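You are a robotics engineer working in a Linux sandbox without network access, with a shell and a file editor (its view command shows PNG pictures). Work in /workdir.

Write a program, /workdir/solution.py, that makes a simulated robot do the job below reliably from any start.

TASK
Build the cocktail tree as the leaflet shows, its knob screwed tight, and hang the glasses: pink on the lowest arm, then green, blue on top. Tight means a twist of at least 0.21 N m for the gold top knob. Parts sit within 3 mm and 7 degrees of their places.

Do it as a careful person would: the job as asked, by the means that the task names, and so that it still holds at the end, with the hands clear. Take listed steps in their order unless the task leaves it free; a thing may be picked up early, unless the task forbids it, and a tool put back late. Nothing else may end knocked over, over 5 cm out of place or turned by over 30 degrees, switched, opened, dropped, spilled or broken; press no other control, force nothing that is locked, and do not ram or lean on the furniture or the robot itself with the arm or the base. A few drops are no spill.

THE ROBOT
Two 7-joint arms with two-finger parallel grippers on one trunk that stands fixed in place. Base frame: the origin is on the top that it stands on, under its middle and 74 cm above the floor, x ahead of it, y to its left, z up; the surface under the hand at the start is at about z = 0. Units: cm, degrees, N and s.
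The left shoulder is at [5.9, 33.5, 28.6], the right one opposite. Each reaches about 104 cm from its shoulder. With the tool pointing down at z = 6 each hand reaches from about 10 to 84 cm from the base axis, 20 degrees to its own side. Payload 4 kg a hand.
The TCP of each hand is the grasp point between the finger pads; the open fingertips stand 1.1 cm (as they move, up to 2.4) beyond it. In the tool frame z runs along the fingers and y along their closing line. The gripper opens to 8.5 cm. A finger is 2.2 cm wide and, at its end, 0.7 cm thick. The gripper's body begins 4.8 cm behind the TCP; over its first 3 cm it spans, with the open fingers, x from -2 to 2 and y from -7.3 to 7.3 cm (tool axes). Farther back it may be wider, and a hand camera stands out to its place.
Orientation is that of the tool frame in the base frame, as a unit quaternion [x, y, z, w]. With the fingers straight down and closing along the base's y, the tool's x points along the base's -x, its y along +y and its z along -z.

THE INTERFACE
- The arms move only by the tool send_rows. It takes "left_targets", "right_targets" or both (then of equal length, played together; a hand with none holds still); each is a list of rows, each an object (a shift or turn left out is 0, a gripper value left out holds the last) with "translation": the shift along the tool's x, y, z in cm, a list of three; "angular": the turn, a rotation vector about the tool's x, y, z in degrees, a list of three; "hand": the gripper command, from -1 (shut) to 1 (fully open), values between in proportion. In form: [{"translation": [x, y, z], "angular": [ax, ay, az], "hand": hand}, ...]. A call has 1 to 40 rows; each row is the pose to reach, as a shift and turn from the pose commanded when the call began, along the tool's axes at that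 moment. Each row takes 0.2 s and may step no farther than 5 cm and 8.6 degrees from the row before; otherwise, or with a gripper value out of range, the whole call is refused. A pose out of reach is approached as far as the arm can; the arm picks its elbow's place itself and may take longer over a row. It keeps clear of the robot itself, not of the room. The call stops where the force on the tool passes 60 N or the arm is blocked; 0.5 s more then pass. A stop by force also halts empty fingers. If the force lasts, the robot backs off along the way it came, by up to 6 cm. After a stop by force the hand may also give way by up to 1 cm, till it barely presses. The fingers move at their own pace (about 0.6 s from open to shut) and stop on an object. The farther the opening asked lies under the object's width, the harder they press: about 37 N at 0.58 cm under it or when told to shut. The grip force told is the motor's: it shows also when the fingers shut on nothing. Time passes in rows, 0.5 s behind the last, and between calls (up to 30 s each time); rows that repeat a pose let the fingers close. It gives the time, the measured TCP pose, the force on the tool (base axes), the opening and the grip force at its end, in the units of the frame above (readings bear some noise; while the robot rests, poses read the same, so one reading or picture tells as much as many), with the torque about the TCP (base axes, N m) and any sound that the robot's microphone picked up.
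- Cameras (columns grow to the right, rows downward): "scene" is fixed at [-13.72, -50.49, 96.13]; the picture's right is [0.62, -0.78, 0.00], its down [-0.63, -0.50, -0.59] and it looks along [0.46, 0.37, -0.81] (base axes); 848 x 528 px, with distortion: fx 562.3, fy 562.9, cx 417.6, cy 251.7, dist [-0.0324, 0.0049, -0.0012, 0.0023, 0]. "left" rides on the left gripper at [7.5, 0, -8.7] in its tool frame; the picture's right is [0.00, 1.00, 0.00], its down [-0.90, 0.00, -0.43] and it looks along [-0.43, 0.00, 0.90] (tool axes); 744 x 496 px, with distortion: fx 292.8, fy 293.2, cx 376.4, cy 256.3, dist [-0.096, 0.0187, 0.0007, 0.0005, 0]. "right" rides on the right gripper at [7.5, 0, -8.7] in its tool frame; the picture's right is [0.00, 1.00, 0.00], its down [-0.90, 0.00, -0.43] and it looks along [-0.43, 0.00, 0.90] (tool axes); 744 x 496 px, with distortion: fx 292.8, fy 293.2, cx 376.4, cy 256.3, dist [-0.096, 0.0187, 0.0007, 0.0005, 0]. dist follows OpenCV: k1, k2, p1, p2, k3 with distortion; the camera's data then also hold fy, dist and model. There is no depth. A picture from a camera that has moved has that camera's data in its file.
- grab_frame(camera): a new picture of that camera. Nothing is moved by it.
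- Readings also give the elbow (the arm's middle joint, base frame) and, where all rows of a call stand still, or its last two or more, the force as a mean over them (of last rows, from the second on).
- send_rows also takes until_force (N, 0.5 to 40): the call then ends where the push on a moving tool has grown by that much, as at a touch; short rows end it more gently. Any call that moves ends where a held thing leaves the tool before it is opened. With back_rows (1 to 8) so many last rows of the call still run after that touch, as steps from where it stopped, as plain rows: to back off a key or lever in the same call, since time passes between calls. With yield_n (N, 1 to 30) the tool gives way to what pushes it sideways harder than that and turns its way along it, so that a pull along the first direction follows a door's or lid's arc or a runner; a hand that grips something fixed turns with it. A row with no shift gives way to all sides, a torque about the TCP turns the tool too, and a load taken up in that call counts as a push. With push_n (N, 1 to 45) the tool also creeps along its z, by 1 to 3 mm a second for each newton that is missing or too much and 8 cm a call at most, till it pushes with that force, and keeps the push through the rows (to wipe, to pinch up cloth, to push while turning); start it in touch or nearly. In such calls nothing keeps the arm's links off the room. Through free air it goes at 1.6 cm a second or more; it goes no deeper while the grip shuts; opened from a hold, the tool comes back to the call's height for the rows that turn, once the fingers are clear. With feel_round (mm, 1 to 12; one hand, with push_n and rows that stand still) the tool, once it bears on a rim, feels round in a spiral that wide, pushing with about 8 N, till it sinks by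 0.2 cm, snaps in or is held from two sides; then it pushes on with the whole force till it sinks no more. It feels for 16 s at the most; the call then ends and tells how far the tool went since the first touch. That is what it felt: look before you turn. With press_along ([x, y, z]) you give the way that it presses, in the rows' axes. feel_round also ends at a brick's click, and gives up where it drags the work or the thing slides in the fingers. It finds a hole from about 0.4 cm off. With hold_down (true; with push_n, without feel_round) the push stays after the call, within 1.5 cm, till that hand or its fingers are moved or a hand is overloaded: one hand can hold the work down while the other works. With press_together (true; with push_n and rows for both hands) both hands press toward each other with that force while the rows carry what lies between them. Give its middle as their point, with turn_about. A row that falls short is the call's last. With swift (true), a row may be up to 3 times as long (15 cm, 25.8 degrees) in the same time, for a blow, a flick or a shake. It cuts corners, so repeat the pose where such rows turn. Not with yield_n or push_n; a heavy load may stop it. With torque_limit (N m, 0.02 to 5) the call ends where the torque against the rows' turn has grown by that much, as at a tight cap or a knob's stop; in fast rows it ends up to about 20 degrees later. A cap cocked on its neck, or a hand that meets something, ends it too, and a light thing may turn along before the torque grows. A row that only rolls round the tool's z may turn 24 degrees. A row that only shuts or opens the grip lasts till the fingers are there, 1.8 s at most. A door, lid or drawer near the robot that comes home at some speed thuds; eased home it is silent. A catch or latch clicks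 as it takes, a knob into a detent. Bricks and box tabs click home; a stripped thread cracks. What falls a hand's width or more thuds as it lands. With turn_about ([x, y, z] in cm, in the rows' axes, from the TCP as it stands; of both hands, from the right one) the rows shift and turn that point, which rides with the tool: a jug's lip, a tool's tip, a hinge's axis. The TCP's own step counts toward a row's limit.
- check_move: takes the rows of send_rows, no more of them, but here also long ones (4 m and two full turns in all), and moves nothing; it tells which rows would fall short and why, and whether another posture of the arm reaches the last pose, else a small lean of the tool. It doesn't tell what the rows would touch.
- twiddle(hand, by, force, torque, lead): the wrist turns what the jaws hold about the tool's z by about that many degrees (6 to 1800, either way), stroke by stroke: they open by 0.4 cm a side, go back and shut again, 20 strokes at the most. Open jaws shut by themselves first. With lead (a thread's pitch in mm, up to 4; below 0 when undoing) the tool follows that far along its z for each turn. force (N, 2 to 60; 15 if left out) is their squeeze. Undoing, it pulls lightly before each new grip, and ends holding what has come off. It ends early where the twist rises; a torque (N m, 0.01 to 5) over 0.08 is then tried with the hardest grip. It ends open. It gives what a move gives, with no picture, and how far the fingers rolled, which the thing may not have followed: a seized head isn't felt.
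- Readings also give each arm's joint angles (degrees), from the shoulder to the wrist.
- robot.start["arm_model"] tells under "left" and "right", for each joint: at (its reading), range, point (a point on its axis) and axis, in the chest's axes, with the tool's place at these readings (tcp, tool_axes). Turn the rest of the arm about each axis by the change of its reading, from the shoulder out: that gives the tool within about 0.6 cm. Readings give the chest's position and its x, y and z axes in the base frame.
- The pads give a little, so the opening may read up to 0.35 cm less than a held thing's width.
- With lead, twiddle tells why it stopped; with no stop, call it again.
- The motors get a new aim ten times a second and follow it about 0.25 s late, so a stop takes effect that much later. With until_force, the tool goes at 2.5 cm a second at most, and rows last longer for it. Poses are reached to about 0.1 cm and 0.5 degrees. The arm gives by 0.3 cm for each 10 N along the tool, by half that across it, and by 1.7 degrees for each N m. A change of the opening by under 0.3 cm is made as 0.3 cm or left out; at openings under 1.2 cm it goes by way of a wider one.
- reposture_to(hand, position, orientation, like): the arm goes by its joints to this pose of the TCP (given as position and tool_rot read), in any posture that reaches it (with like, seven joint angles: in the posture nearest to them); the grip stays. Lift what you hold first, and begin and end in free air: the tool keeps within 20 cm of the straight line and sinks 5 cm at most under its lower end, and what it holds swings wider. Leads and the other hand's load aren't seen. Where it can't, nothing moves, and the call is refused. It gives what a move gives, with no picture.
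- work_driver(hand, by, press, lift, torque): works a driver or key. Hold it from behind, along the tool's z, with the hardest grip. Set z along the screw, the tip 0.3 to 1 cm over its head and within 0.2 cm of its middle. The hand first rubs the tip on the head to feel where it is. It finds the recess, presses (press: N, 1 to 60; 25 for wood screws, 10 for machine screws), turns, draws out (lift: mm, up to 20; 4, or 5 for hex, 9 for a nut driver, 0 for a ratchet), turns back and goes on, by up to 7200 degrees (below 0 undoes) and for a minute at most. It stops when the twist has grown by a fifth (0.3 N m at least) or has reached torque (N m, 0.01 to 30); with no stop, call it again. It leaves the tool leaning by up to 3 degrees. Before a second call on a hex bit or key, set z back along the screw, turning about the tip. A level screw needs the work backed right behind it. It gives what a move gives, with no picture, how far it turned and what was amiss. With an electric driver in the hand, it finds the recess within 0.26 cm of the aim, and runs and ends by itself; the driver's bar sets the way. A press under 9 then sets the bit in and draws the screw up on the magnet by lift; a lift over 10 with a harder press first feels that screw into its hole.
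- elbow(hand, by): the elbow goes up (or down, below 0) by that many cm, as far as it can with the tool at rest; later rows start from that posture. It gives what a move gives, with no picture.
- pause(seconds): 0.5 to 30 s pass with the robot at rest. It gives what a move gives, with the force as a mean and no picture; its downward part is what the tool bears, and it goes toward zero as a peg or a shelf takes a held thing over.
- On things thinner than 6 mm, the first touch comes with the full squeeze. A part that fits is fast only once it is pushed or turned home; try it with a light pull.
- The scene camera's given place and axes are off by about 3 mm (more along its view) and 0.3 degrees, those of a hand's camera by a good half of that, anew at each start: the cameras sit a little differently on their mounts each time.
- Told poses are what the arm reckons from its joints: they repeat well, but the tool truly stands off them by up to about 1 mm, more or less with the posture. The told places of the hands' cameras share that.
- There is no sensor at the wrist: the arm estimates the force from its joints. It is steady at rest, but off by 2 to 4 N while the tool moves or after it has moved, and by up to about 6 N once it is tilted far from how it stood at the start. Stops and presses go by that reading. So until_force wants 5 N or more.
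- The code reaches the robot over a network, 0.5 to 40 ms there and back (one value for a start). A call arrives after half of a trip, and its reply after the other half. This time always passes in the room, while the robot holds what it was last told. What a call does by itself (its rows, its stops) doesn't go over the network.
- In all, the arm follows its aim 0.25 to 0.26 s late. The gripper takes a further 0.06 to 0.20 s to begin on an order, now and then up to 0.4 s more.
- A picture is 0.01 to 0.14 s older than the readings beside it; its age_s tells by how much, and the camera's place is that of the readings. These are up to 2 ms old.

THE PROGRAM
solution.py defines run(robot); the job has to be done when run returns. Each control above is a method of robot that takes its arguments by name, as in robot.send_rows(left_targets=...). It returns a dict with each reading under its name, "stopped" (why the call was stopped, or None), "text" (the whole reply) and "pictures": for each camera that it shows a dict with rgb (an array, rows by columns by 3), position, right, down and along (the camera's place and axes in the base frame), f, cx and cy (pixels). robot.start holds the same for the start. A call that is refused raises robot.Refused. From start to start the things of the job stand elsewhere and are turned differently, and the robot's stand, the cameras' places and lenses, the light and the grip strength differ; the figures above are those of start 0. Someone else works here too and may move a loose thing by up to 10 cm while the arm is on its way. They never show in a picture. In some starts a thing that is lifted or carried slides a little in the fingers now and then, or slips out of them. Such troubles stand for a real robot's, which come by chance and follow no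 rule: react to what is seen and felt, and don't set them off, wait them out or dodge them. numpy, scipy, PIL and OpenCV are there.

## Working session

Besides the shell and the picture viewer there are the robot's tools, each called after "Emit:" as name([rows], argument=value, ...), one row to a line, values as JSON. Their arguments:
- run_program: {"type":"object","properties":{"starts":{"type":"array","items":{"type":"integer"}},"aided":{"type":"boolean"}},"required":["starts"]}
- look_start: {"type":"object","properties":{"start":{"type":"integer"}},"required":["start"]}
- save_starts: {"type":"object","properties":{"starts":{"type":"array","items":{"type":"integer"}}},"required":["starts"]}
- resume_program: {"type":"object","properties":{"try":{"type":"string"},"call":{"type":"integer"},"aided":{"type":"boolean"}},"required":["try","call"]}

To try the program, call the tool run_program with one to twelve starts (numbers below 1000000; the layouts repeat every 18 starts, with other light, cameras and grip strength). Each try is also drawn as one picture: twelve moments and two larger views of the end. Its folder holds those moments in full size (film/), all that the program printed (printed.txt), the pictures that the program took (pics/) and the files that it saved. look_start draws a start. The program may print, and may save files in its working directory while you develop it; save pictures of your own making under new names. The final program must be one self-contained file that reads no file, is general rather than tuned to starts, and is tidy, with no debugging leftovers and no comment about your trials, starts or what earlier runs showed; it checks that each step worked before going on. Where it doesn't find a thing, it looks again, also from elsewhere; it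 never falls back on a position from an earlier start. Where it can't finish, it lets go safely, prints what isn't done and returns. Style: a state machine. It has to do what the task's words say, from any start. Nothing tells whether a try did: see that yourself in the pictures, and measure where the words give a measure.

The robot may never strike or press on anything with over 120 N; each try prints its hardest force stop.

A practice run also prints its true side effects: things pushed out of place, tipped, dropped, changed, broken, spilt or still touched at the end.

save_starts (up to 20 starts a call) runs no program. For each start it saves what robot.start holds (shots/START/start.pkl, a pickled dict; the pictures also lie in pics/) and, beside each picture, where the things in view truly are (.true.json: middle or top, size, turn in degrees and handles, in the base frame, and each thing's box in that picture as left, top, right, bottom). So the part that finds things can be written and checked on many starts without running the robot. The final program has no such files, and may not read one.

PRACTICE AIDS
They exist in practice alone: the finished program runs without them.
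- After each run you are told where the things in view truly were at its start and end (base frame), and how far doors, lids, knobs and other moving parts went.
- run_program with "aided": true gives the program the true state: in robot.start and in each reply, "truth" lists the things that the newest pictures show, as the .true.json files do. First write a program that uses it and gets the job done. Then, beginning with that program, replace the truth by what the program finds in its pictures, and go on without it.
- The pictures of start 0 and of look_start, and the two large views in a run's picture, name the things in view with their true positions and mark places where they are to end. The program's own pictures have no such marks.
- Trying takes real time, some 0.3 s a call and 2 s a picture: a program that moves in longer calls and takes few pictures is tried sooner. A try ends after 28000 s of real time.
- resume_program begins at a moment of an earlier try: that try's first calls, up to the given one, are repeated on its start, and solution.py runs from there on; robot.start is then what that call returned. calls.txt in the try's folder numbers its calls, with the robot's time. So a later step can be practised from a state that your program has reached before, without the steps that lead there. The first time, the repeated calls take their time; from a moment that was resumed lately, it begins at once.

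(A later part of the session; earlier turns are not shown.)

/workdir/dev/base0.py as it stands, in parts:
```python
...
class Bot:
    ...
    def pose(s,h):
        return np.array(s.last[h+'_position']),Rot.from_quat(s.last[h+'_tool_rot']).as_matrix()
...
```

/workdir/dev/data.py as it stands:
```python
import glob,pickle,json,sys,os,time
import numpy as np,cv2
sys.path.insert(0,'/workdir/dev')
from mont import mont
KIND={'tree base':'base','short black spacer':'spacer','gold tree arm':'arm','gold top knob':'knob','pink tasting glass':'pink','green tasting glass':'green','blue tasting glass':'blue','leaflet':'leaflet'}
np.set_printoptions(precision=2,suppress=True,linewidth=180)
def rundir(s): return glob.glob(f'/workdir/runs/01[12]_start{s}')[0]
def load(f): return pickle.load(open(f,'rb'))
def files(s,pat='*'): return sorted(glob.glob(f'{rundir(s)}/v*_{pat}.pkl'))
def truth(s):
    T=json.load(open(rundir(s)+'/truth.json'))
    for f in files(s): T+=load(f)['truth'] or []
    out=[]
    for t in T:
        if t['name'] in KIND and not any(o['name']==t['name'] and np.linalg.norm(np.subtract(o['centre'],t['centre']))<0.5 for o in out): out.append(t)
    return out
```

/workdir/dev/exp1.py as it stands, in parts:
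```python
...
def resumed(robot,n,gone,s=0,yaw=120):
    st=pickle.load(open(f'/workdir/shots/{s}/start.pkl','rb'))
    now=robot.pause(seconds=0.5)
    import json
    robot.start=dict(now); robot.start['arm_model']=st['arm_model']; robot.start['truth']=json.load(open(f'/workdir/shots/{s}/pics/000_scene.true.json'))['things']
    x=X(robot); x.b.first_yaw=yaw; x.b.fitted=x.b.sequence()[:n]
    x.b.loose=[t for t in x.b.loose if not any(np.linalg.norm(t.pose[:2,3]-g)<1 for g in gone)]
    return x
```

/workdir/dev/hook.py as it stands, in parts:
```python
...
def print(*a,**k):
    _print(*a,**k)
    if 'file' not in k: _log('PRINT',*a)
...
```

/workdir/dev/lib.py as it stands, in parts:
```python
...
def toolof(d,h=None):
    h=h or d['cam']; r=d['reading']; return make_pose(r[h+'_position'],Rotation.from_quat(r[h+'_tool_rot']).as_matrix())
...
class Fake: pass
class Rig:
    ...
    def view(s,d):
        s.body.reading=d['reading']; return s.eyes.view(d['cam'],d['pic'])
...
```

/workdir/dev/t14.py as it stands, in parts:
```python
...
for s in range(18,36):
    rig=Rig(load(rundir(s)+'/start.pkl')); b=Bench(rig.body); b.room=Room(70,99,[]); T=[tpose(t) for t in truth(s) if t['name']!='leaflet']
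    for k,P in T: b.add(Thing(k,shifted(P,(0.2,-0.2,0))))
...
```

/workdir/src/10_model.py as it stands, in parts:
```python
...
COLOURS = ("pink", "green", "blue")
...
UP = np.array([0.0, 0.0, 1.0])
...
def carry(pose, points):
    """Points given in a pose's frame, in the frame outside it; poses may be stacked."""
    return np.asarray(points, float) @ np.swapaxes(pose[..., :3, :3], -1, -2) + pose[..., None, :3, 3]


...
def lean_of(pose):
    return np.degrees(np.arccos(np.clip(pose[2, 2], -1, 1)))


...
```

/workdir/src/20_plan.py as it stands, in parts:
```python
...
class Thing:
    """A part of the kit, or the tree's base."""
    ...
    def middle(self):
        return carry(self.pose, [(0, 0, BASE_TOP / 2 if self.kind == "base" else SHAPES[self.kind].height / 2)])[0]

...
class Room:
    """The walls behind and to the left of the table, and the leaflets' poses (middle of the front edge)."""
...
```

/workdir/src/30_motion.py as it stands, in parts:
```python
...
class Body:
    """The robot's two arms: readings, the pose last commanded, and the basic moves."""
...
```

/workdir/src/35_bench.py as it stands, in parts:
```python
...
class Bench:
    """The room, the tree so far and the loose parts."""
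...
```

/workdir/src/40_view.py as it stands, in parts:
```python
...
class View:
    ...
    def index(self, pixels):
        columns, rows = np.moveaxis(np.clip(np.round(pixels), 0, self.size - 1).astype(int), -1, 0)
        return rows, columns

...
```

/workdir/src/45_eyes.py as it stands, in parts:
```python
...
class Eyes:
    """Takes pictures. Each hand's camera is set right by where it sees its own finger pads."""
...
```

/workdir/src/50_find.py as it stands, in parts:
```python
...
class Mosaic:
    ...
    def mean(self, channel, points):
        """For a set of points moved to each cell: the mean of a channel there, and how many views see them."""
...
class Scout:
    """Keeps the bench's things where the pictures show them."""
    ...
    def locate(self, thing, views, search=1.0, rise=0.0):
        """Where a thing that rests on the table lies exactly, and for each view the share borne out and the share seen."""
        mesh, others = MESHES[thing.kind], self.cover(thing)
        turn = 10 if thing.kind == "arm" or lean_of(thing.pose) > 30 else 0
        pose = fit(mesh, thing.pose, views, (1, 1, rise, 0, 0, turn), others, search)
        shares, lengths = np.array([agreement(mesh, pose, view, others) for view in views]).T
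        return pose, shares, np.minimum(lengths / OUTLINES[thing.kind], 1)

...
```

```bash
cd /workdir; cat > dev/ins.py <<'EOF'
import sys,re,glob
# for each failed insertion: the lines from grip on
for r in sys.argv[1:]:
    for f in sorted(glob.glob(f'/workdir/runs/{r}/log.txt')):
        L=open(f).read().split('\n')
        for i,l in enumerate(L):
            if 'does not go down' in l:
                j=max(k for k in range(i) if '== approach' in L[k])
                print('-----',f.split('/')[3],l.split('Setback:')[1])
                for x in L[j:i]:
                    if any(w in x for w in ('in_hand','follow','stopped')) or (' at ' in x and 'tilt' in x and 'align' in L[L.index(x)+1]):
                        x=re.sub(r'\s+',' ',x); x=re.sub(r'; the commanded pose.*','',x); x=re.sub(r'\["stopped in (row \d+).*',r'\1',x); x=re.sub(r'yaw [-\d.]+ tilt','tilt',x); x=x.replace('[ ','[').replace(' ]',']')
                        print(' '.join(x.split(' ')[2:])[:170])
EOF
python3 dev/ins.py 014_start1 014_start4 014_start6 014_start9 014_start10
```

```text
----- 014_start1  the spacer does not go down to its seat.
#37 in_hand [-0.04 -0.06 0.23] [-0.13 1.25 1.29] share 1.00 len 8.6 err [-0.04 -0.11 0.04] tilt 0 raw [-0.01 -0.37 -0.1]
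#41 in_hand [0.01 0. -0.05] [-0.07 -0.02 0.28] share 1.00 len 8.1 err [-0.03 -0.08 0.07] tilt 0 raw [-0.03 -0.31 -0.04]
#43 at left [26.18 46.24 28.85] tilt -45 cost 2.0
#44 in_hand [0.03 -0.05 -0.06] [0.81 -0.18 -0.48] share 1.00 len 8.5 err [-0.11 -0.08 0.03] tilt 0 raw [-0.22 -0.26 -0.07]
follow True base [-0.06 0.02 0.] 0.0 yaw -25.0 err [-0.31 -0.09 0.05] tilt 0
#46 in_hand [0.02 -0.02 -0.08] [0.87 -0.09 -0.47] share 1.00 len 8.5 err [-0.13 -0.12 0.03] tilt 1 raw [-0.21 -0.29 -0.06]
follow True base [0.04 -0.1 0.] 0.0 yaw -25.0 err [-0.27 -0.19 0.05] tilt 0
#49 send_rows left [26.27 46.25 13.12] left [0.12 0.1 7.07] F [2.0, 2.8, -0.2] gap 2.43 row 5
----- 014_start1  the spacer does not go down to its seat.
#137 in_hand [-0.06 -0.08 -0.08] [0.71 0.24 0.25] share 0.94 len 8.1 err [0.11 -0.25 -0.13] tilt 0 raw [0.05 -0.28 -0.03]
#141 in_hand [-0.01 0.03 0.] [-0.38 -0.23 0.26] share 1.00 len 8.1 err [0.08 -0.23 -0.11] tilt 0 raw [0.02 -0.26 -0.01]
#143 at left [25.87 46.18 28.85] tilt -45 cost 2.5
#144 in_hand [-0.01 -0.01 0.] [-0.55 -0.06 0.49] share 1.00 len 8.2 err [-0.04 -0.25 -0.14] tilt 1 raw [-0.14 -0.29 -0.04]
follow True base [-0.01 0.08 0.] 0.0 yaw -24.9 err [-0.35 -0.04 0.05] tilt 0
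#146 in_hand [-0.06 0.01 -0.] [-0.84 0.05 1.2] share 1.00 len 8.0 err [-0.07 -0.27 -0.14] tilt 0 raw [-0.16 -0.35 -0.]
follow True base [0.03 -0.08 0.] 0.0 yaw -24.9 err [-0.32 -0.12 0.05] tilt 0
#150 send_rows left [26.06 46.1 14.82] left [0.17 -0.08 3.07] F [4.7, 0.7, -0.6] gap 2.43 row 4
----- 014_start4  the spacer does not go down to its seat.
#89 in_hand [-0.18 -0.07 -0.32] [0.2 -15.8 -0.34] share 0.98 len 6.1 err [0.1 0.12 -0.06] tilt 0 raw [0.41 0.76 0.21]
#93 in_hand [0.21 0.04 0.19] [-0.15 14.38 1.31] share 1.00 len 7.1 err [0.1 0.11 -0.09] tilt 0 raw [0.09 0.2 -0.]
#95 at left [37.3 24.79 28.8] tilt -59 cost 2.4
#96 in_hand [-0.03 0.03 0.19] [-0.14 1.95 0.08] share 0.93 len 8.3 err [-0.17 -0.43 -0.24] tilt 15 raw [-0.05 -0.01 -0.02]
follow True base [-0.1 -0.05 0.] 0.0 yaw -19.4 err [0. 0.16 0.05] tilt 0
#98 in_hand [-0.01 -0.03 -0.07] [-0.36 0.03 -0.64] share 0.98 len 8.2 err [-0.2 -0.74 -0.4] tilt 17 raw [-0.01 0.01 -0.08]
follow True base [-0.04 -0.06 0.] 0.0 yaw -19.4 err [-0.04 0.09 0.05] tilt 0
#101 send_rows left [37.2 24.8 22.02] left [-0.04 -0.17 0.41] F [-1.2, -3.3, 0.7] gap 2.44 row 13
----- 014_start6  the spacer does not go down to its seat.
#31 in_hand [-0.09 0.17 -0.04] [-1.13 -0.35 1.12] share 0.98 len 7.6 err [0.15 -0.17 -0.2] tilt 0 raw [0.26 -0.17 -0.11]
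#35 in_hand [-0.02 0. -0.01] [0.43 -0.03 -0.73] share 1.00 len 7.3 err [0.13 -0.27 -0.14] tilt 0 raw [0.28 -0.26 -0.03]
#38 at right [20.22 -2.73 28.85] tilt -45 cost 2.3
#39 in_hand [0.06 -0.11 -0.06] [1.49 -0.17 -0.65] share 0.82 len 3.7 err [-0.18 -0.02 -0.21] tilt 1 raw [-0.12 -0.09 -0.11]
follow True base [0.22 -0.15 0.] 0.0 yaw 9.2 err [0.2 -0.19 0.05] tilt 0
#41 in_hand [0.06 -0.1 -0.06] [1.25 -0.17 -1.19] share 0.82 len 3.2 err [-0.13 -0.06 -0.23] tilt 1 raw [-0.06 -0.14 -0.14]
follow True base [0.03 -0.01 0.] 0.0 yaw 9.2 err [0.24 -0.2 0.05] tilt 0
#43 send_rows right [20.17 -2.77 22.17] left [-0.31 0.11 0.52] F [-1.2, 2.9, 0.9] gap 2.48 row 13
----- 014_start6  the arm does not go down to its seat.
#103 in_hand [-0.02 0.01 -0.08] [0.23 0.13 -0.42] share 1.00 len 27.5 err [0.1 -0.05 -0.13] tilt 0 raw [0.09 -0.06 -0.05]
#107 in_hand [-0.04 -0.01 -0.05] [-0.14 -0.68 0.03] share 0.98 len 27.5 err [0.03 -0.04 -0.14] tilt 0 raw [0.02 -0.04 0.01]
#110 at right [21.21 1.59 28.08] tilt -20 cost 1.8
#111 in_hand [-0.03 0.03 -0.07] [-0.37 -0.81 1.12] share 0.94 len 26.0 err [0.09 -0.01 -0.14] tilt 0 raw [0.13 -0.01 0.03]
follow True base [0.17 0.16 0.] 0.0 yaw 9.2 err [0.31 -0.07 0.05] tilt 0
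#113 in_hand [0.04 0.02 0.02] [-0.4 0.06 1.31] share 0.88 len 25.3 err [0.11 -0. -0.17] tilt 0 raw [0.14 0.02 -0.11]
follow True base [0. 0. 0.] 0.0 yaw 9.2 err [0.31 -0.06 0.05] tilt 0
#116 send_rows right [21.25 1.79 21.44] left [-0.14 0.05 0.56] F [-2.7, 4.3, 1.6] gap 1.19 row 13
----- 014_start6  the spacer does not go down to its seat.
#173 in_hand [-0.31 0.18 -0.83] [-1.52 -3.6 1.51] share 0.88 len 7.1 err [-0. -0.61 -0.85] tilt 0 raw [0.09 -0.1 -0.05]
#177 in_hand [-0. -0.04 -0.03] [0.78 -0.19 -0.67] share 0.99 len 7.1 err [0.07 -0.65 -0.76] tilt 0 raw [0.17 -0.11 0.05]
#178 at right [20.55 -2.74 28.85] tilt -45 cost 2.9
#179 in_hand [0.11 -0.12 -0.09] [1.45 0.04 -1.45] share 0.76 len 2.7 err [-0.52 0.05 -0.82] tilt 0 raw [0.12 -0.1 -0.05]
follow True base [-0.17 -0.16 0.] 0.0 yaw 9.1 err [0.14 -0.21 0.05] tilt 0
#181 in_hand [0.05 -0.14 -0.05] [1.53 -0.21 -1.24] share 0.79 len 2.4 err [-0.49 0.01 -0.9] tilt 0 raw [0.1 -0.11 -0.11]
follow True base [-0.03 0.03 0.] 0.0 yaw 9.1 err [0.11 -0.17 0.05] tilt 0
#182 send_rows right [20.23 -2.84 22.14] left [-0.12 0.02 0.49] F [0.0, 3.5, 3.0] gap 2.48 row 13
----- 014_start9  the spacer does not go down to its seat.
#88 in_hand [0.06 0.11 -0.03] [-0.07 -0.92 0.31] share 0.98 len 5.1 err [-0.07 -0.02 0.08] tilt 1 raw [-0.07 -0.16 0.05]
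#92 in_hand [-0. 0.05 0.02] [-0.31 2.18 0.06] share 1.00 len 6.4 err [-0.01 -0.01 0.05] tilt 0 raw [-0.11 -0.1 0.02]
#93 at right [31.95 -6.8 28.85] tilt -45 cost 2.5
#94 in_hand [-0.01 -0.01 0.08] [0.22 2.97 -0.74] share 1.00 len 8.6 err [-0.07 -0.01 0.07] tilt 1 raw [-0.22 -0.04 0.]
follow True base [0. 0.03 0.] 0.0 yaw -29.2 err [-0.06 -0.08 0.05] tilt 0
#96 in_hand [0.04 0.04 -0.05] [-0.64 -0.64 0.41] share 1.00 len 8.6 err [-0.13 0.15 0.06] tilt 3 raw [-0.08 -0.07 0.04]
follow True base [-0.02 -0.01 0.] 0.0 yaw -29.2 err [-0.08 -0.1 0.05] tilt 0
#100 send_rows right [32.04 -6.8 13.11] left [-0.09 0.15 1.37] F [0.5, 1.7, -0.2] gap 2.48 row 4
----- 014_start9  the knob does not go down to its seat.
#235 in_hand [-0.01 0.11 0.14] [-0.5 1.9 -0.08] share 0.87 len 9.2 err [0.09 -0.1 0.09] tilt 0 raw [-0.07 -0.12 -0.04]
#239 in_hand [-0.02 0.04 -0.02] [-0.16 -0.16 -0.19] share 0.84 len 9.3 err [0.07 -0.04 0.1] tilt 0 raw [-0.11 -0.09 -0.]
#241 at right [31.54 -5.77 29.03] tilt -20 cost 2.4
#242 in_hand [-0.03 -0.06 -0.16] [-1.56 -3.57 0.69] share 0.68 len 4.8 err [0.02 0.05 0.1] tilt 0 raw [-0. 0.07 0.13]
follow True base [-0.02 -0.03 0.] 0.0 yaw -29.8 err [0.13 -0.1 0.05] tilt 0
#244 in_hand [0.21 -0.03 0.19] [1.22 10.46 -0.58] share 0.77 len 3.9 err [-0.09 0.22 0.33] tilt 4 raw [0.02 -0.13 -0.11]
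follow True base [-0.04 -0.01 0.] 0.0 yaw -29.8 err [0.09 -0.12 0.05] tilt 0
#247 send_rows right [31.64 -6.1 24.61] left [-0.02 -0.04 0.79] F [-0.8, -0.4, 1.5] gap 3.15 row 4
----- 014_start10  the spacer does not go down to its seat.
#29 in_hand [-0.09 -0.01 -0.] [-1.34 0.34 0.88] share 0.97 len 8.0 err [0.04 -0.2 -0.09] tilt 0 raw [-0.01 -0.3 -0.02]
#33 in_hand [-0.03 0.01 0.07] [0.23 -0.21 -0.43] share 1.00 len 8.4 err [0.08 -0.2 -0.04] tilt 0 raw [0.07 -0.34 0.]
#36 at right [18.49 -16.74 28.85] tilt -45 cost 2.2
#37 in_hand [0.02 0.14 -0.02] [1.61 0.06 -0.96] share 0.74 len 8.0 err [-0.24 -0.01 -0.05] tilt 0 raw [-0.29 -0.15 0.02]
follow True base [-0.24 -0.11 0.] 0.0 yaw -12.1 err [-0.1 -0.1 0.05] tilt 0
#39 in_hand [0.24 0.3 -0.24] [1.79 0.11 -1.61] share 0.67 len 9.4 err [-0.22 0.05 -0.07] tilt 0 raw [0.06 -0.26 -0.]
follow True base [0.09 0.04 0.] 0.0 yaw -12.1 err [-0.01 -0.06 0.05] tilt 0
#41 send_rows right [18.09 -16.51 21.67] left [0.11 -0.13 0.04] F [2.2, -0.1, 0.9] gap 2.45 row 13
----- 014_start10  the blue does not go down to its seat.
#449 in_hand [-1.1 -0.07 1.16] [0.61 -13.96 -0.35] share 0.93 len 19.9 err [0.08 -0.1 0.05] tilt 0 raw [0.41 -0.75 -0.5]
#453 in_hand [0.75 0.09 -1.24] [-1.74 13.4 0.6] share 0.99 len 21.6 err [0.1 -0.13 0.05] tilt 1 raw [0.13 -0.21 -0.05]
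#455 at right [20.46 -25.25 31.69] tilt -43 cost 1.9
#456 in_hand [0.03 0.1 -0.05] [0.41 -0.01 -1.21] share 0.97 len 20.5 err [0.38 -0.35 0.61] tilt 14 raw [-0.22 0.01 0.07]
follow True arm [-0.14 0.06 0.] -0.7 yaw 107.6 err [-0.12 0.04 0.] tilt 0
#458 in_hand [-0.28 0.17 0.12] [0.04 -4. -0.16] share 0.91 len 18.2 err [0.47 -0.42 0.37] tilt 16 raw [-0.24 0.03 -0.04]
follow True arm [0. 0. 0.] 0.0 yaw 107.6 err [-0.12 0.04 0.] tilt 0
#461 send_rows right [20.24 -25.03 23.91] left [-0. -0.03 1.28] F [-0.1, -0.1, -0.1] gap 5.59 row 7
```

```bash
cd /workdir && python3 dev/ins.py 014_start5 014_start7 014_start8 014_start11 | grep -v "^#[0-9]* at" | awk '/^-----/{n++} n!=3&&n!=4&&n!=5&&n!=6' | cut -c1-150
```

```text
----- 014_start5  the blue does not go down to its seat.
#408 in_hand [-1.14 -0.11 1.27] [0.07 -12.34 0.02] share 0.94 len 19.9 err [-0.1 -0.14 0.15] tilt 0 raw [-0.95 -0.49 -0.45]
#412 in_hand [0.88 -0. -1.42] [0.33 12.66 -0.92] share 0.95 len 21.2 err [-0.13 -0.12 0.12] tilt 0 raw [-0.18 -0.07 0.04]
#415 in_hand [-0.1 0.04 0.22] [-0.64 -0.52 -0.01] share 0.94 len 21.0 err [0.4 -0.7 0.7] tilt 13 raw [-0.11 0.29 0.01]
follow True arm [-0.01 0. 0.] -0.5 yaw 165.4 err [-0.05 0.18 0.] tilt 0
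#417 in_hand [0.01 -0.02 -0.07] [0.05 0.32 -0.3] share 0.91 len 20.6 err [0.19 -0.54 0.63] tilt 12 raw [-0.15 0.27 0.07]
follow True arm [0. 0.05 0.] -0.1 yaw 165.4 err [-0.04 0.23 0.] tilt 0
#420 send_rows right [38.06 29.64 24.23] left [0.06 -0.01 1.48] F [0.0, -0.2, 0.3] gap 5.56 row 9
----- 014_start5  the blue does not go down to its seat.
#453 in_hand [-0.75 -0.11 0.54] [0.05 -6.45 -0.44] share 0.99 len 19.5 err [-0.04 0.01 -0.03] tilt 0 raw [-0.01 -0.49 -0.38]
#457 in_hand [0.68 -0.08 -0.6] [0.73 7.42 -0.02] share 1.00 len 19.5 err [-0.01 -0.02 -0.05] tilt 1 raw [-0.15 -0.12 -0.08]
#459 in_hand [0.04 0.05 -0.02] [-0.32 -1.22 0.09] share 0.99 len 19.7 err [-0.27 0.39 0.22] tilt 8 raw [-0.13 0.03 -0.12]
follow True arm [-0.04 -0.02 0.] 0.2 yaw 166.1 err [-0.08 0.05 0.] tilt 0
#461 in_hand [0.03 0.05 -0.01] [0.28 -0.54 0.05] share 0.98 len 19.3 err [-0.24 0.38 0.25] tilt 8 raw [-0.04 -0.01 -0.1]
follow True arm [0.02 -0.06 0.] -0.2 yaw 165.9 err [-0.07 -0.01 0.] tilt 0
#464 send_rows left [37.63 30.04 24.33] left [-0.07 0.17 1.32] F [-3.1, 0.0, 3.8] gap 5.56 row 9
----- 014_start7  the knob does not go down to its seat.
#244 in_hand [-0.03 0.05 -0.01] [-0.13 1.57 -0.54] share 0.92 len 9.4 err [-0.02 -0.05 -0.1] tilt 0 raw [-0.03 0.04 -0.08]
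#248 in_hand [0. 0.01 -0.] [-0.51 -0.05 0.19] share 0.77 len 9.5 err [-0.02 -0.01 -0.1] tilt 0 raw [-0.02 0.08 -0.08]
#250 in_hand [-0.15 0.01 0.04] [0.16 -0.68 -0.09] share 0.91 len 7.0 err [0. -0.03 -0.05] tilt 0 raw [-0.22 -0.02 -0.01]
follow True base [-0.1 0.02 0.] 0.0 yaw -5.6 err [-0.2 -0.09 0.05] tilt 0
#252 in_hand [-0.04 -0.04 -0.03] [1.14 -2.7 0.19] share 0.96 len 5.3 err [-0.15 0.01 -0.1] tilt 1 raw [-0.17 -0.04 -0.04]
follow True base [0.03 -0.02 0.] 0.0 yaw -5.6 err [-0.16 -0.1 0.05] tilt 0
#255 send_rows left [20.2 23.44 24.46] left [-0. -0.07 0.52] F [-0.1, 1.2, 1.2] gap 3.17 row 5
----- 014_start7  the knob does not go down to its seat.
#316 in_hand [0.03 0.12 0.13] [0.39 2.2 -0.09] share 0.83 len 9.4 err [-0.02 0.01 0.16] tilt 1 raw [-0.04 -0.15 0.03]
#320 in_hand [-0.05 -0. 0.09] [-0.03 -0.85 -0.01] share 0.55 len 9.4 err [-0.02 0.08 0.24] tilt 0 raw [-0.08 -0.11 0.04]
#322 in_hand [-0.01 0.07 -0.08] [-0.76 -3.84 -0.12] share 0.99 len 5.0 err [-0.05 0.03 0.22] tilt 0 raw [-0.01 -0.15 0.17]
follow True base [-0.08 -0.06 0.] -0.0 yaw -5.7 err [-0.08 -0.15 0.05] tilt 0
#324 in_hand [1.24 0.01 -0.59] [4.23 18.32 -2.08] share 0.63 len 6.0 err [0.13 -0.03 0.33] tilt 4 raw [0.73 -0.4 0.27]
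follow True base [0.01 0. 0.] -0.0 yaw -5.7 err [-0.07 -0.15 0.05] tilt 0
#327 in_hand [-1.15 -0.04 0.74] [-1.67 -1.96 0.59] share 0.93 len 6.8 err [0.83 -0.31 0.38] tilt 4 raw [-0.46 -0.2 -0.14]
#329 in_hand [-0.04 -0.03 -0.09] [-1.86 -14.13 1.06] share 0.98 len 7.1 err [-0.37 0.06 0.19] tilt 12 raw [-0. -0.11 0.12]
follow True base [-0.02 -0.01 0.] 0.0 yaw -5.7 err [-0.09 -0.16 0.05] tilt 0
#330 in_hand [-0.01 -0.01 0.02] [-0.12 0.54 0.06] share 0.98 len 6.9 err [0.16 -0.03 0.22] tilt 12 raw [-0.03 -0.09 0.11]
#332 in_hand [-0.02 0.02 -0.11] [-0.07 -0.55 -0.19] share 0.92 len 5.3 err [0.09 0.02 0.21] tilt 2 raw [0.02 -0.12 0.19]
follow True base [-0.01 -0.02 0.] 0.0 yaw -5.7 err [-0.1 -0.18 0.05] tilt 0
#334 in_hand [-0.03 0. -0.03] [0.39 -0.64 -0.68] share 0.57 len 6.7 err [0.02 0.01 0.25] tilt 2 raw [-0.09 -0.13 0.16]
follow True base [0.01 -0.01 0.] 0.0 yaw -5.7 err [-0.09 -0.19 0.05] tilt 0
#335 send_rows right [20.32 23.65 24.28] left [0.14 0.15 0.3] F [-0.4, 3.5, 1.6] gap 3.17 row 5
----- 014_start7  the knob does not go down to its seat.
#368 in_hand [0. 0.08 0.19] [0.05 2.09 0.12] share 0.83 len 9.2 err [0.02 0.06 0.11] tilt 0 raw [0.1 -0.09 -0.07]
#372 in_hand [-0.02 -0.04 -0.05] [0.08 0.08 -0.12] share 0.71 len 9.5 err [0.01 0.1 0.19] tilt 0 raw [0.05 -0.05 0.06]
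#375 in_hand [0.06 0.11 -0.14] [0.08 1.1 -0.07] share 1.00 len 4.7 err [0.02 0.1 0.17] tilt 0 raw [-0.08 -0.09 0.09]
follow True base [-0.06 -0.08 0.] -0.0 yaw -5.7 err [-0.08 -0.18 0.05] tilt 0
#377 in_hand [0.48 0.04 -0.37] [-0.83 9.06 0.01] share 0.61 len 7.7 err [0.01 -0.04 0.27] tilt 1 raw [0.13 -0.16 0.2]
follow True base [0.02 -0.01 0.] -0.0 yaw -5.7 err [-0.06 -0.18 0.05] tilt 0
#380 in_hand [-0.55 0.03 0.36] [-0.8 -12.38 0.26] share 1.00 len 4.5 err [0.25 -0.12 0.39] tilt 1 raw [-0.09 -0.16 0.09]
#382 in_hand [-0.53 -0.12 0.38] [0.65 -11.77 -0.42] share 0.98 len 6.9 err [0.27 -0.24 0.39] tilt 10 raw [-0.09 -0.08 0.13]
follow True base [-0.04 0.01 0.] -0.0 yaw -5.7 err [-0.09 -0.17 0.05] tilt 0
#383 in_hand [0.01 -0. -0.02] [0.19 -0.14 0.07] share 0.99 len 7.0 err [0.11 -0.08 0.28] tilt 10 raw [-0.07 -0.1 0.14]
#385 in_hand [0.07 0.05 -0.04] [-0.27 1.01 -0.31] share 0.93 len 5.1 err [0.1 -0.05 0.28] tilt 2 raw [-0.02 -0.16 0.11]
follow True base [0.02 -0.01 0.] -0.0 yaw -5.7 err [-0.08 -0.18 0.05] tilt 0
#387 in_hand [-0.03 0. 0.01] [0.66 0.16 -0.47] share 0.57 len 6.5 err [0.1 -0.01 0.23] tilt 2 raw [-0.08 -0.11 0.05]
follow True base [-0. -0.01 0.] -0.0 yaw -5.7 err [-0.08 -0.19 0.05] tilt 0
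----- 014_start7  the green does not go down to its seat.
#557 in_hand [-0.02 0.07 0.02] [0.68 -1.17 0.31] share 0.99 len 21.3 err [-0.2 0. 0.] tilt 0 raw [-0.11 -0.06 -0.]
#561 in_hand [0.04 0.14 -0.15] [-1.69 0.01 0.49] share 1.00 len 21.4 err [-0.24 0.04 -0.01] tilt 2 raw [-0.04 -0.01 0.1]
#563 in_hand [0.12 0.1 0.01] [0.09 2.57 -1.8] share 0.96 len 19.9 err [0.04 0.06 0.08] tilt 0 raw [-0.21 0.03 -0.]
follow True arm [0.09 -0.1 0.] -0.1 yaw 113.9 err [-0.02 -0.17 0.] tilt 0
#565 in_hand [-0.17 -0.2 0.18] [0.86 -2.58 -1.92] share 0.89 len 14.5 err [-0.14 0.12 0.01] tilt 3 raw [-0.14 0.17 -0.06]
follow True arm [0. 0. 0.] 0.0 yaw 113.9 err [-0.02 -0.17 0.] tilt 0
#568 send_rows left [23.59 15.42 19.38] left [-0.03 0.08 1.73] F [2.8, 1.7, 1.7] gap 5.57 row 6
----- 014_start8  the knob does not go down to its seat.
#199 in_hand [0.04 -0.11 0.03] [-0.25 1.51 -0.04] share 0.95 len 7.3 err [0.08 -0.06 0.02] tilt 0 raw [0.18 0.01 -0.01]
#203 in_hand [-0.03 -0.03 0.1] [0.16 0.27 0.21] share 0.72 len 7.8 err [0.01 -0.03 0.03] tilt 0 raw [0.11 0.09 -0.1]
#206 in_hand [0.04 -0.01 -0.18] [1.22 -4.29 0.11] share 0.38 len 3.8 err [0.02 -0.06 0.1] tilt 0 raw [0.2 0.04 0.25]
follow True base [0. 0.02 0.] 0.0 yaw -25.3 err [0.1 0.13 0.05] tilt 0
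#208 in_hand [0.33 0.14 -0.87] [-0.83 -11.28 0.07] share 0.51 len 3.3 err [0.03 0.02 0.04] tilt 0 raw [0.76 0.1 0.85]
follow True base [0.04 -0. 0.] 0.0 yaw -25.3 err [0.14 0.13 0.05] tilt 0
#209 send_rows right [48.38 -16.64 24.45] left [-0.06 -0.07 0.41] F [0.3, -0.1, 0.8] gap 3.16 row 5
----- 014_start11  the knob does not go down to its seat.
#258 in_hand [0.08 -0.08 0.04] [0.23 1.89 0.22] share 0.84 len 9.5 err [-0.26 0.1 0.07] tilt 0 raw [-0.24 0.17 0.01]
#262 in_hand [-0.02 -0.03 -0.16] [-0.5 -5.18 -0.17] share 0.87 len 9.5 err [-0.18 0.05 0.12] tilt 0 raw [0.06 0.12 0.2]
#264 in_hand [0.03 -0.03 0.32] [1.13 9.42 -0.04] share 0.69 len 5.8 err [-0.07 0.02 0.24] tilt 5 raw [-0.37 -0.24 -0.18]
follow True base [-0.05 -0.01 0.] 0.0 yaw -10.3 err [-0.22 -0.05 0.05] tilt 0
#265 in_hand [-0.01 0.01 0.02] [0.11 0.01 0.09] share 0.67 len 5.8 err [-0.32 -0.29 -0.11] tilt 5 raw [-0.37 -0.26 -0.19]
#267 in_hand [0.56 -0.05 -0.58] [-0.33 6.13 -0.01] share 0.77 len 4.8 err [-0.31 -0.29 -0.07] tilt 4 raw [-0.08 0.2 0.16]
follow True base [0.01 -0.02 0.] 0.0 yaw -10.3 err [-0.21 -0.07 0.05] tilt 0
#268 in_hand [0.09 -0.1 -0.08] [1.25 2.01 -1.09] share 0.78 len 5.0 err [-0.02 0.15 0.22] tilt 4 raw [-0.08 0.25 0.19]
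#270 in_hand [-0.63 0.16 0.47] [-2.62 -11.9 0.22] share 0.75 len 7.1 err [0.04 0.2 0.29] tilt 13 raw [-0.19 -0.07 0.13]
follow True base [0.05 0.02 0.] 0.0 yaw -10.3 err [-0.16 -0.05 0.05] tilt 0
#271 in_hand [0. 0.03 0.03] [-0.36 0.69 -0.46] share 0.72 len 6.9 err [-0.23 -0.1 0.19] tilt 12 raw [-0.3 -0.11 0.11]
#273 in_hand [0.26 0.01 -0.58] [0.72 -1.78 -0.43] share 0.73 len 5.2 err [-0.17 -0.15 0.14] tilt 0 raw [0.14 0.24 0.53]
follow True base [-0.02 -0.04 0.] 0.0 yaw -10.3 err [-0.18 -0.09 0.05] tilt 0
#275 in_hand [0.96 0.14 -0.32] [-2.57 31.21 1.58] share 0.38 len 6.4 err [0.21 0.26 0.6] tilt 2 raw [0.12 0.23 0.22]
follow True base [-0.03 0.06 0.] 0.0 yaw -10.3 err [-0.22 -0.04 0.05] tilt 0
#276 send_rows right [35.12 -24.45 24.6] left [0.02 0. 1.11] F [1.6, -0.3, 0.8] gap 3.15 row 3
----- 014_start11  the knob does not go down to its seat.
#305 in_hand [0.03 -0.11 0.06] [-0.31 2.6 0.06] share 0.83 len 7.4 err [-0.15 -0.06 -0.01] tilt 0 raw [-0.21 0.06 -0.07]
#309 in_hand [0.13 0.02 -0.48] [-0.32 -8.2 0.07] share 0.73 len 8.9 err [-0.14 -0.1 0.06] tilt 0 raw [0.23 0.02 0.47]
#311 in_hand [-1.54 0.13 0.91] [-0.86 -9.47 -0.4] share 0.39 len 5.6 err [0.15 -0.2 0.53] tilt 8 raw [-0.7 0.52 -0.67]
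follow True base [0.02 -0.06 0.] 0.0 yaw -9.6 err [-0.14 0.03 0.05] tilt 0
#313 in_hand [-1.87 0.1 1.18] [-0.4 -9.64 0.43] share 0.47 len 3.0 err [0.12 -0.23 0.5] tilt 8 raw [-0.94 0.67 -1.01]
follow True base [-0. 0.03 0.] 0.0 yaw -9.6 err [-0.14 0.06 0.05] tilt 0
#316 send_rows right [34.88 -23.97 24.23] left [0.1 -0.12 0.72] F [2.7, -2.8, 0.0] gap 3.15 row 4
```

```bash
cd /workdir/dev && cat > wdata.py <<'EOF'
from lib import *
def wfiles(run,pat='*'): return sorted(glob.glob(f'/workdir/runs/{run}/w*_{pat}.pkl'),key=lambda f:(os.path.dirname(f),int(os.path.basename(f)[1:].split('_')[0])))
def num(f): return int(os.path.basename(f)[1:].split('_')[0])
def state(f): return '_'.join(os.path.basename(f).split('_')[1:-1])
def tag(f): return f.split('/')[-2].replace('_start','/')+'#'+str(num(f))
_rigs={}
def rig_of(f):
    s=int(os.path.dirname(f).split('start')[1])
    if s not in _rigs:
        p=f'/workdir/shots/{s}/start.pkl'
        st=load(p if os.path.exists(p) else rundir(18+s%18)+'/start.pkl'); r=Fake(); r.start=st; b=Body(r); _rigs[s]=(b,Eyes(b))
    return _rigs[s]
def wview(f,d=None):
    d=d or load(f); b,e=rig_of(f); b.reading=d['reading']; e.mount=d['mount']; e.scene_shift=d['shift']
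    p=dict(d['pic']); p['rgb']=cv2.imdecode(p['rgb'],cv2.IMREAD_COLOR)
    bench=Bench(b); 
    if d['room']: bench.room=Room(*d['room'])
    for k,P in d['things']:
        if k=='base': bench.base=Thing(k,P); bench.base_found=True
        elif bench.base_found and P[2,3]>1.9 and np.linalg.norm(P[:2,3]-bench.base.pose[:2,3])<10: bench.fitted.append(Thing(k,P,bench.base))
        else: bench.loose.append(Thing(k,P))
    return e.view(d['cam'],p),Scout(bench),d
def true_near(d,kind,p):
    c=[t for t in d['truth'] or [] if KIND.get(t['name'])==kind]
    return min(c,key=lambda t:np.linalg.norm(np.array(t['centre'])-p)) if c else None
def episodes(run):
    ep=[]
    for f in wfiles(run):
        if state(f) not in('grip','carry','align'): continue
        if state(f)=='grip' and ep: yield ep; ep=[]
        ep.append(f)
    if ep: yield ep
EOF
cat > u1.py <<'EOF'
from wdata import *
import collections
n=collections.Counter()
for ep in episodes(sys.argv[1] if len(sys.argv)>1 else '01[34]_*'):
    rows=[]
    for f in ep:
        d=load(f); T=toolof(d); t=true_near(d,d['held'],T[:3,3])
        if t is None: continue
        c=carry(np.linalg.inv(T),[t['centre']])[0]
        rows.append((f,c,t['tilt'],(180-lean_of(T))*np.sign(T[2,0]),d['reading'][d['cam']+'_finger_gap'],d['held']))
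    if not rows: continue
    n[rows[0][5]]+=1
    for a,b in zip(rows,rows[1:]):
        if np.linalg.norm((a[1]-b[1])[[0,2]])>0.27 : print(tag(b[0]),state(b[0]),a[5],'moved',b[1]-a[1],'tilt',a[2],b[2],f'tool {a[3]:.0f} {b[3]:.0f} gap',a[4],b[4])
print(n)
EOF
python3 u1.py; grep -H -B1 "left the tool;\|slipped" ../runs/01[34]_*/log.txt | grep -v PRINT | cut -c9-150
```

```text
013/0#265 carry pink moved [0.26 0.02 0.55] tilt 0 1 tool -30 -30 gap 5.68 5.68
014/5#86 align arm moved [0.21 0.01 0.3 ] tilt 0 5 tool -20 -20 gap 1.2 1.2
014/8#177 carry arm moved [-0.07  0.02  0.41] tilt 0 4 tool 10 10 gap 1.2 1.2
Counter({'spacer': 46, 'arm': 39, 'blue': 20, 'knob': 18, 'green': 15, 'pink': 14})
013_start0/log.txt- 179.4 == carry arm right cpu 27
013_start0/log.txt: 180.5  #114 send_rows right [14.61 21.85  6.34] left [-0.01  0.01 -0.02] F [-0.5, 1.2, 2.1] gap 0.0 ['stopped in row 2 (ri

014_start11/log.txt- 104.2 == carry arm right cpu 29
014_start11/log.txt: 106.4  #63 send_rows right [30.43 12.36  9.98] left [0.02 0.   0.03] F [0.2, -0.3, -1.3] gap 0.0 ['stopped in row 2 (righ

014_start3/log.txt- 317.7 == carry knob right cpu 43
014_start3/log.txt: 320.1  #230 send_rows right [ 41.44 -36.65  11.42] left [-0.02  0.03 -3.52] F [0.7, 0.1, 0.1] gap 0.0 ['stopped in row 1 (

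014_start7/log.txt- 197.4 == carry arm left cpu 27
014_start7/log.txt: 199.4  #128 send_rows left [19.8  54.84  9.95] left [0.   0.01 0.01] F [-0.2, -0.2, -0.4] gap 0.0 ['stopped in row 2 (left
```

```bash
cd /workdir/dev && cat > u2.py <<'EOF'
from wdata import *
# per hold episode: pick-time hold (rise 0), sights, follow variants; errors in camera-side/lateral/up axes
out=[]
for rd in sorted(glob.glob('/workdir/runs/01[34]_*')):
    F=wfiles(rd.split('/')[-1]); tree=None
    for i,f in enumerate(F):
        if state(f)!='grip': continue
        d=load(f); kind=d['held']; T=toolof(d)
        A=[wview(g) for g in F[i-2:i]]
        if any(state(g)!='approach' for g in F[i-2:i]): continue
        sc=A[-1][1]; thing=min((t for t in sc.bench.loose if t.kind==kind),key=lambda t:np.linalg.norm(t.pose[:3,3]-(T@d['hold'])[:3,3]))
        if lean_of(thing.pose)>30: continue
        thing.pose[2,3]=0
        P,_,_=sc.locate(thing,[a[0] for a in A],0.8)
        hold=np.linalg.inv(T)@P; hold[1,3]=0
        if kind=='arm': hold[:3,:3]=d['hold'][:3,:3]
        rec=dict(tag=tag(f),kind=kind,hold=hold,old=d['hold'],files=[f])
        for g in F[i+1:]:
            if state(g) not in('carry','align'): break
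            rec['files'].append(g)
        out.append(rec)
pickle.dump(out,open('/tmp/holds.pkl','wb'))
import collections
E=collections.defaultdict(list)
for r in out:
    d=load(r['files'][0]); T=toolof(d); k=r['kind']
    for name,h in (('rise0',r['hold']),('old',r['old'])):
        p=Thing(k,T@h).middle(); t=true_near(d,k,p)
        if t is None: continue
        lat=T[:3,1]; dep=np.cross(lat,UP); e=p-np.array(t['centre'])+(0,0,0.05*(k in('spacer','knob')))
        E[k if k not in COLOURS else 'glass',name].append((e@dep,e@lat,e[2]))
for k in sorted(E): e=np.array(E[k]); print(k,len(e),'mean',e.mean(0),'sd',e.std(0),'max',np.abs(e).max(0))
EOF
time python3 u2.py
```

```text
('arm', 'old') 39 mean [ 0.03 -0.   -0.02] sd [0.11 0.04 0.07] max [0.23 0.09 0.19]
('arm', 'rise0') 39 mean [ 0.02 -0.    0.  ] sd [0.11 0.04 0.  ] max [0.23 0.09 0.  ]
('glass', 'old') 49 mean [ 0.03 -0.01  0.01] sd [0.12 0.06 0.06] max [0.33 0.13 0.15]
('glass', 'rise0') 49 mean [ 0.01 -0.01  0.  ] sd [0.14 0.06 0.  ] max [0.28 0.13 0.  ]
('knob', 'old') 18 mean [-0.    0.02  0.07] sd [0.12 0.05 0.07] max [0.27 0.11 0.21]
('knob', 'rise0') 18 mean [0.04 0.02 0.  ] sd [0.12 0.05 0.  ] max [0.3  0.12 0.  ]
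('spacer', 'old') 46 mean [ 0.07 -0.01 -0.04] sd [0.15 0.05 0.15] max [0.61 0.12 0.8 ]
('spacer', 'rise0') 46 mean [ 0.04 -0.01  0.  ] sd [0.14 0.05 0.  ] max [0.33 0.12 0.  ]
real	0m13.377s
user	0m12.064s
sys	0m1.342s
```

```bash
cd /workdir/dev && cat > u3.py <<'EOF'
from wdata import *
import collections
out=load('/tmp/holds.pkl')
E=collections.defaultdict(list)
for r in out:
    d=load(r['files'][0]); T=toolof(d); k=r['kind']
    p=Thing(k,T@r['hold']).middle(); t=true_near(d,k,p)
    if t is None: continue
    lat=T[:3,1]; dep=np.cross(lat,UP); e=p-np.array(t['centre'])
    E[r['tag'].split('#')[0],d['cam'],str(d['mount'][d['cam']])].append(f"{k[0]}{(180-lean_of(T))*np.sign(T[2,0]):.0f}:{e@dep:+.2f}")
for k in E: print(*k,' '.join(E[k]))
EOF
python3 u3.py
```

```text
013/0 right [ 0.    0.07 -0.29] s-45:+0.08 a-32:-0.17 s-45:+0.14 a-32:-0.13 s-45:-0.01 a-32:-0.13 k-20:-0.17 p-30:-0.16 p-30:-0.07 g-30:-0.15 g-15:+0.02
013/0 left [ 0.31  0.04 -0.35] a-20:-0.07 b-30:-0.13 b-30:-0.13
013/1 left [-0.09  0.09 -0.2 ] s-45:+0.14 a-20:+0.16
013/2 right [-0.14 -0.19  0.11] s-45:+0.07 s-45:+0.04 s-0:-0.12 p-30:-0.08
013/2 left [ 0.18  0.04 -0.28] a-20:-0.03 s-45:-0.12 a-32:-0.01 s-45:-0.12 a-32:+0.02 k0:+0.02 p-30:-0.11 g-30:-0.12 g-30:-0.02 b-30:-0.12 b-30:-0.21
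014/1 left [-0.09  0.09 -0.2 ] s-45:+0.13 s-45:+0.03 a-20:+0.07 s-45:+0.18 a-20:+0.13 s-45:-0.14 a-20:-0.08 k-20:+0.15 p-30:+0.18 g-30:-0.01 b-30:+0.22 b-30:-0.11
014/1 right [ 0.03 -0.06 -0.01] s-45:+0.15 p-30:+0.20 g-30:+0.24
014/10 right [-0.14  0.11  0.09] s-45:+0.21 s-45:+0.27 a-20:+0.23 k-20:+0.14 p-45:+0.28 g-30:+0.20 g-15:+0.21 b-30:+0.21 b-30:+0.13
014/10 left [-0.28 -0.01  0.19] s-45:+0.20 a-20:+0.09 s-45:+0.15 a-20:+0.13 p-30:+0.08
014/11 right [-0.12 -0.22  0.22] s-45:+0.26 a-20:+0.18 a-20:+0.18 s-45:+0.33 a-20:+0.17 s-45:+0.20 a-20:+0.17 k-20:+0.30 k0:+0.15 k0:+0.09
014/3 left [-0.16 -0.03 -0.11] s-45:-0.02 a-20:+0.06 s25:+0.16 a-20:+0.07
014/3 right [-0.05  0.17  0.06] s-45:+0.12 s-45:+0.03 a-20:+0.07 k-0:+0.09
014/4 right [-0.14 -0.    0.01] s-45:-0.01
014/4 left [-0.02 -0.22 -0.19] a-20:-0.15 s-45:-0.17
014/5 left [-0.25 -0.1   0.28] s-45:+0.10 a-20:+0.04 s-45:-0.21 a-20:-0.11 a-32:-0.01 k-0:+0.11 p-30:+0.04 g-30:+0.20 g-30:-0.04 b-30:-0.01 b-15:-0.11 b-15:-0.05 b-15:-0.14 b-15:-0.16 b-15:-0.07 b-15:-0.15
014/5 right [-0.03  0.05 -0.02] s-25:+0.05 p-30:+0.09 b-30:+0.24
014/6 right [-0.    0.26  0.06] s-45:+0.11 s-45:-0.10 a-20:-0.09 a-20:+0.03 s-45:+0.12 s-45:-0.11 s-45:+0.17 k0:-0.07
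014/6 left [-0.14 -0.04  0.04] a-20:-0.16 s-25:-0.26 a-20:-0.08
014/7 left [-0.09  0.22  0.03] s-45:+0.06 a-20:+0.16 a-20:+0.20 s-45:-0.02 a-20:-0.03 k-20:-0.06 p-30:+0.01 g-45:-0.03 g-30:+0.17 g-30:+0.09 b-30:+0.04 b-30:+0.14
014/7 right [-0.23 -0.03  0.5 ] a-32:+0.05 s-45:+0.02 k-20:+0.11 k-20:-0.05 k-20:+0.07 p-30:+0.09
014/8 left [-0.22  0.08 -0.07] s-45:-0.25 s-45:-0.28
014/8 right [-0.11 -0.09 -0.02] a-20:-0.08 a-20:+0.05 s-45:+0.04 a10:-0.11 k0:-0.07 k0:-0.16
014/9 right [-0.36 -0.09  0.15] s-45:+0.04 a-20:-0.05 s-45:+0.01 s-45:+0.04 a-20:+0.01 s-45:+0.03 a-8:+0.10 k-20:+0.00 k0:-0.00 p-30:+0.08 p-30:-0.07 b-30:-0.02 b-30:+0.08
014/9 left [-0.06 -0.06 -0.19] g-30:-0.20 g-30:-0.11
```

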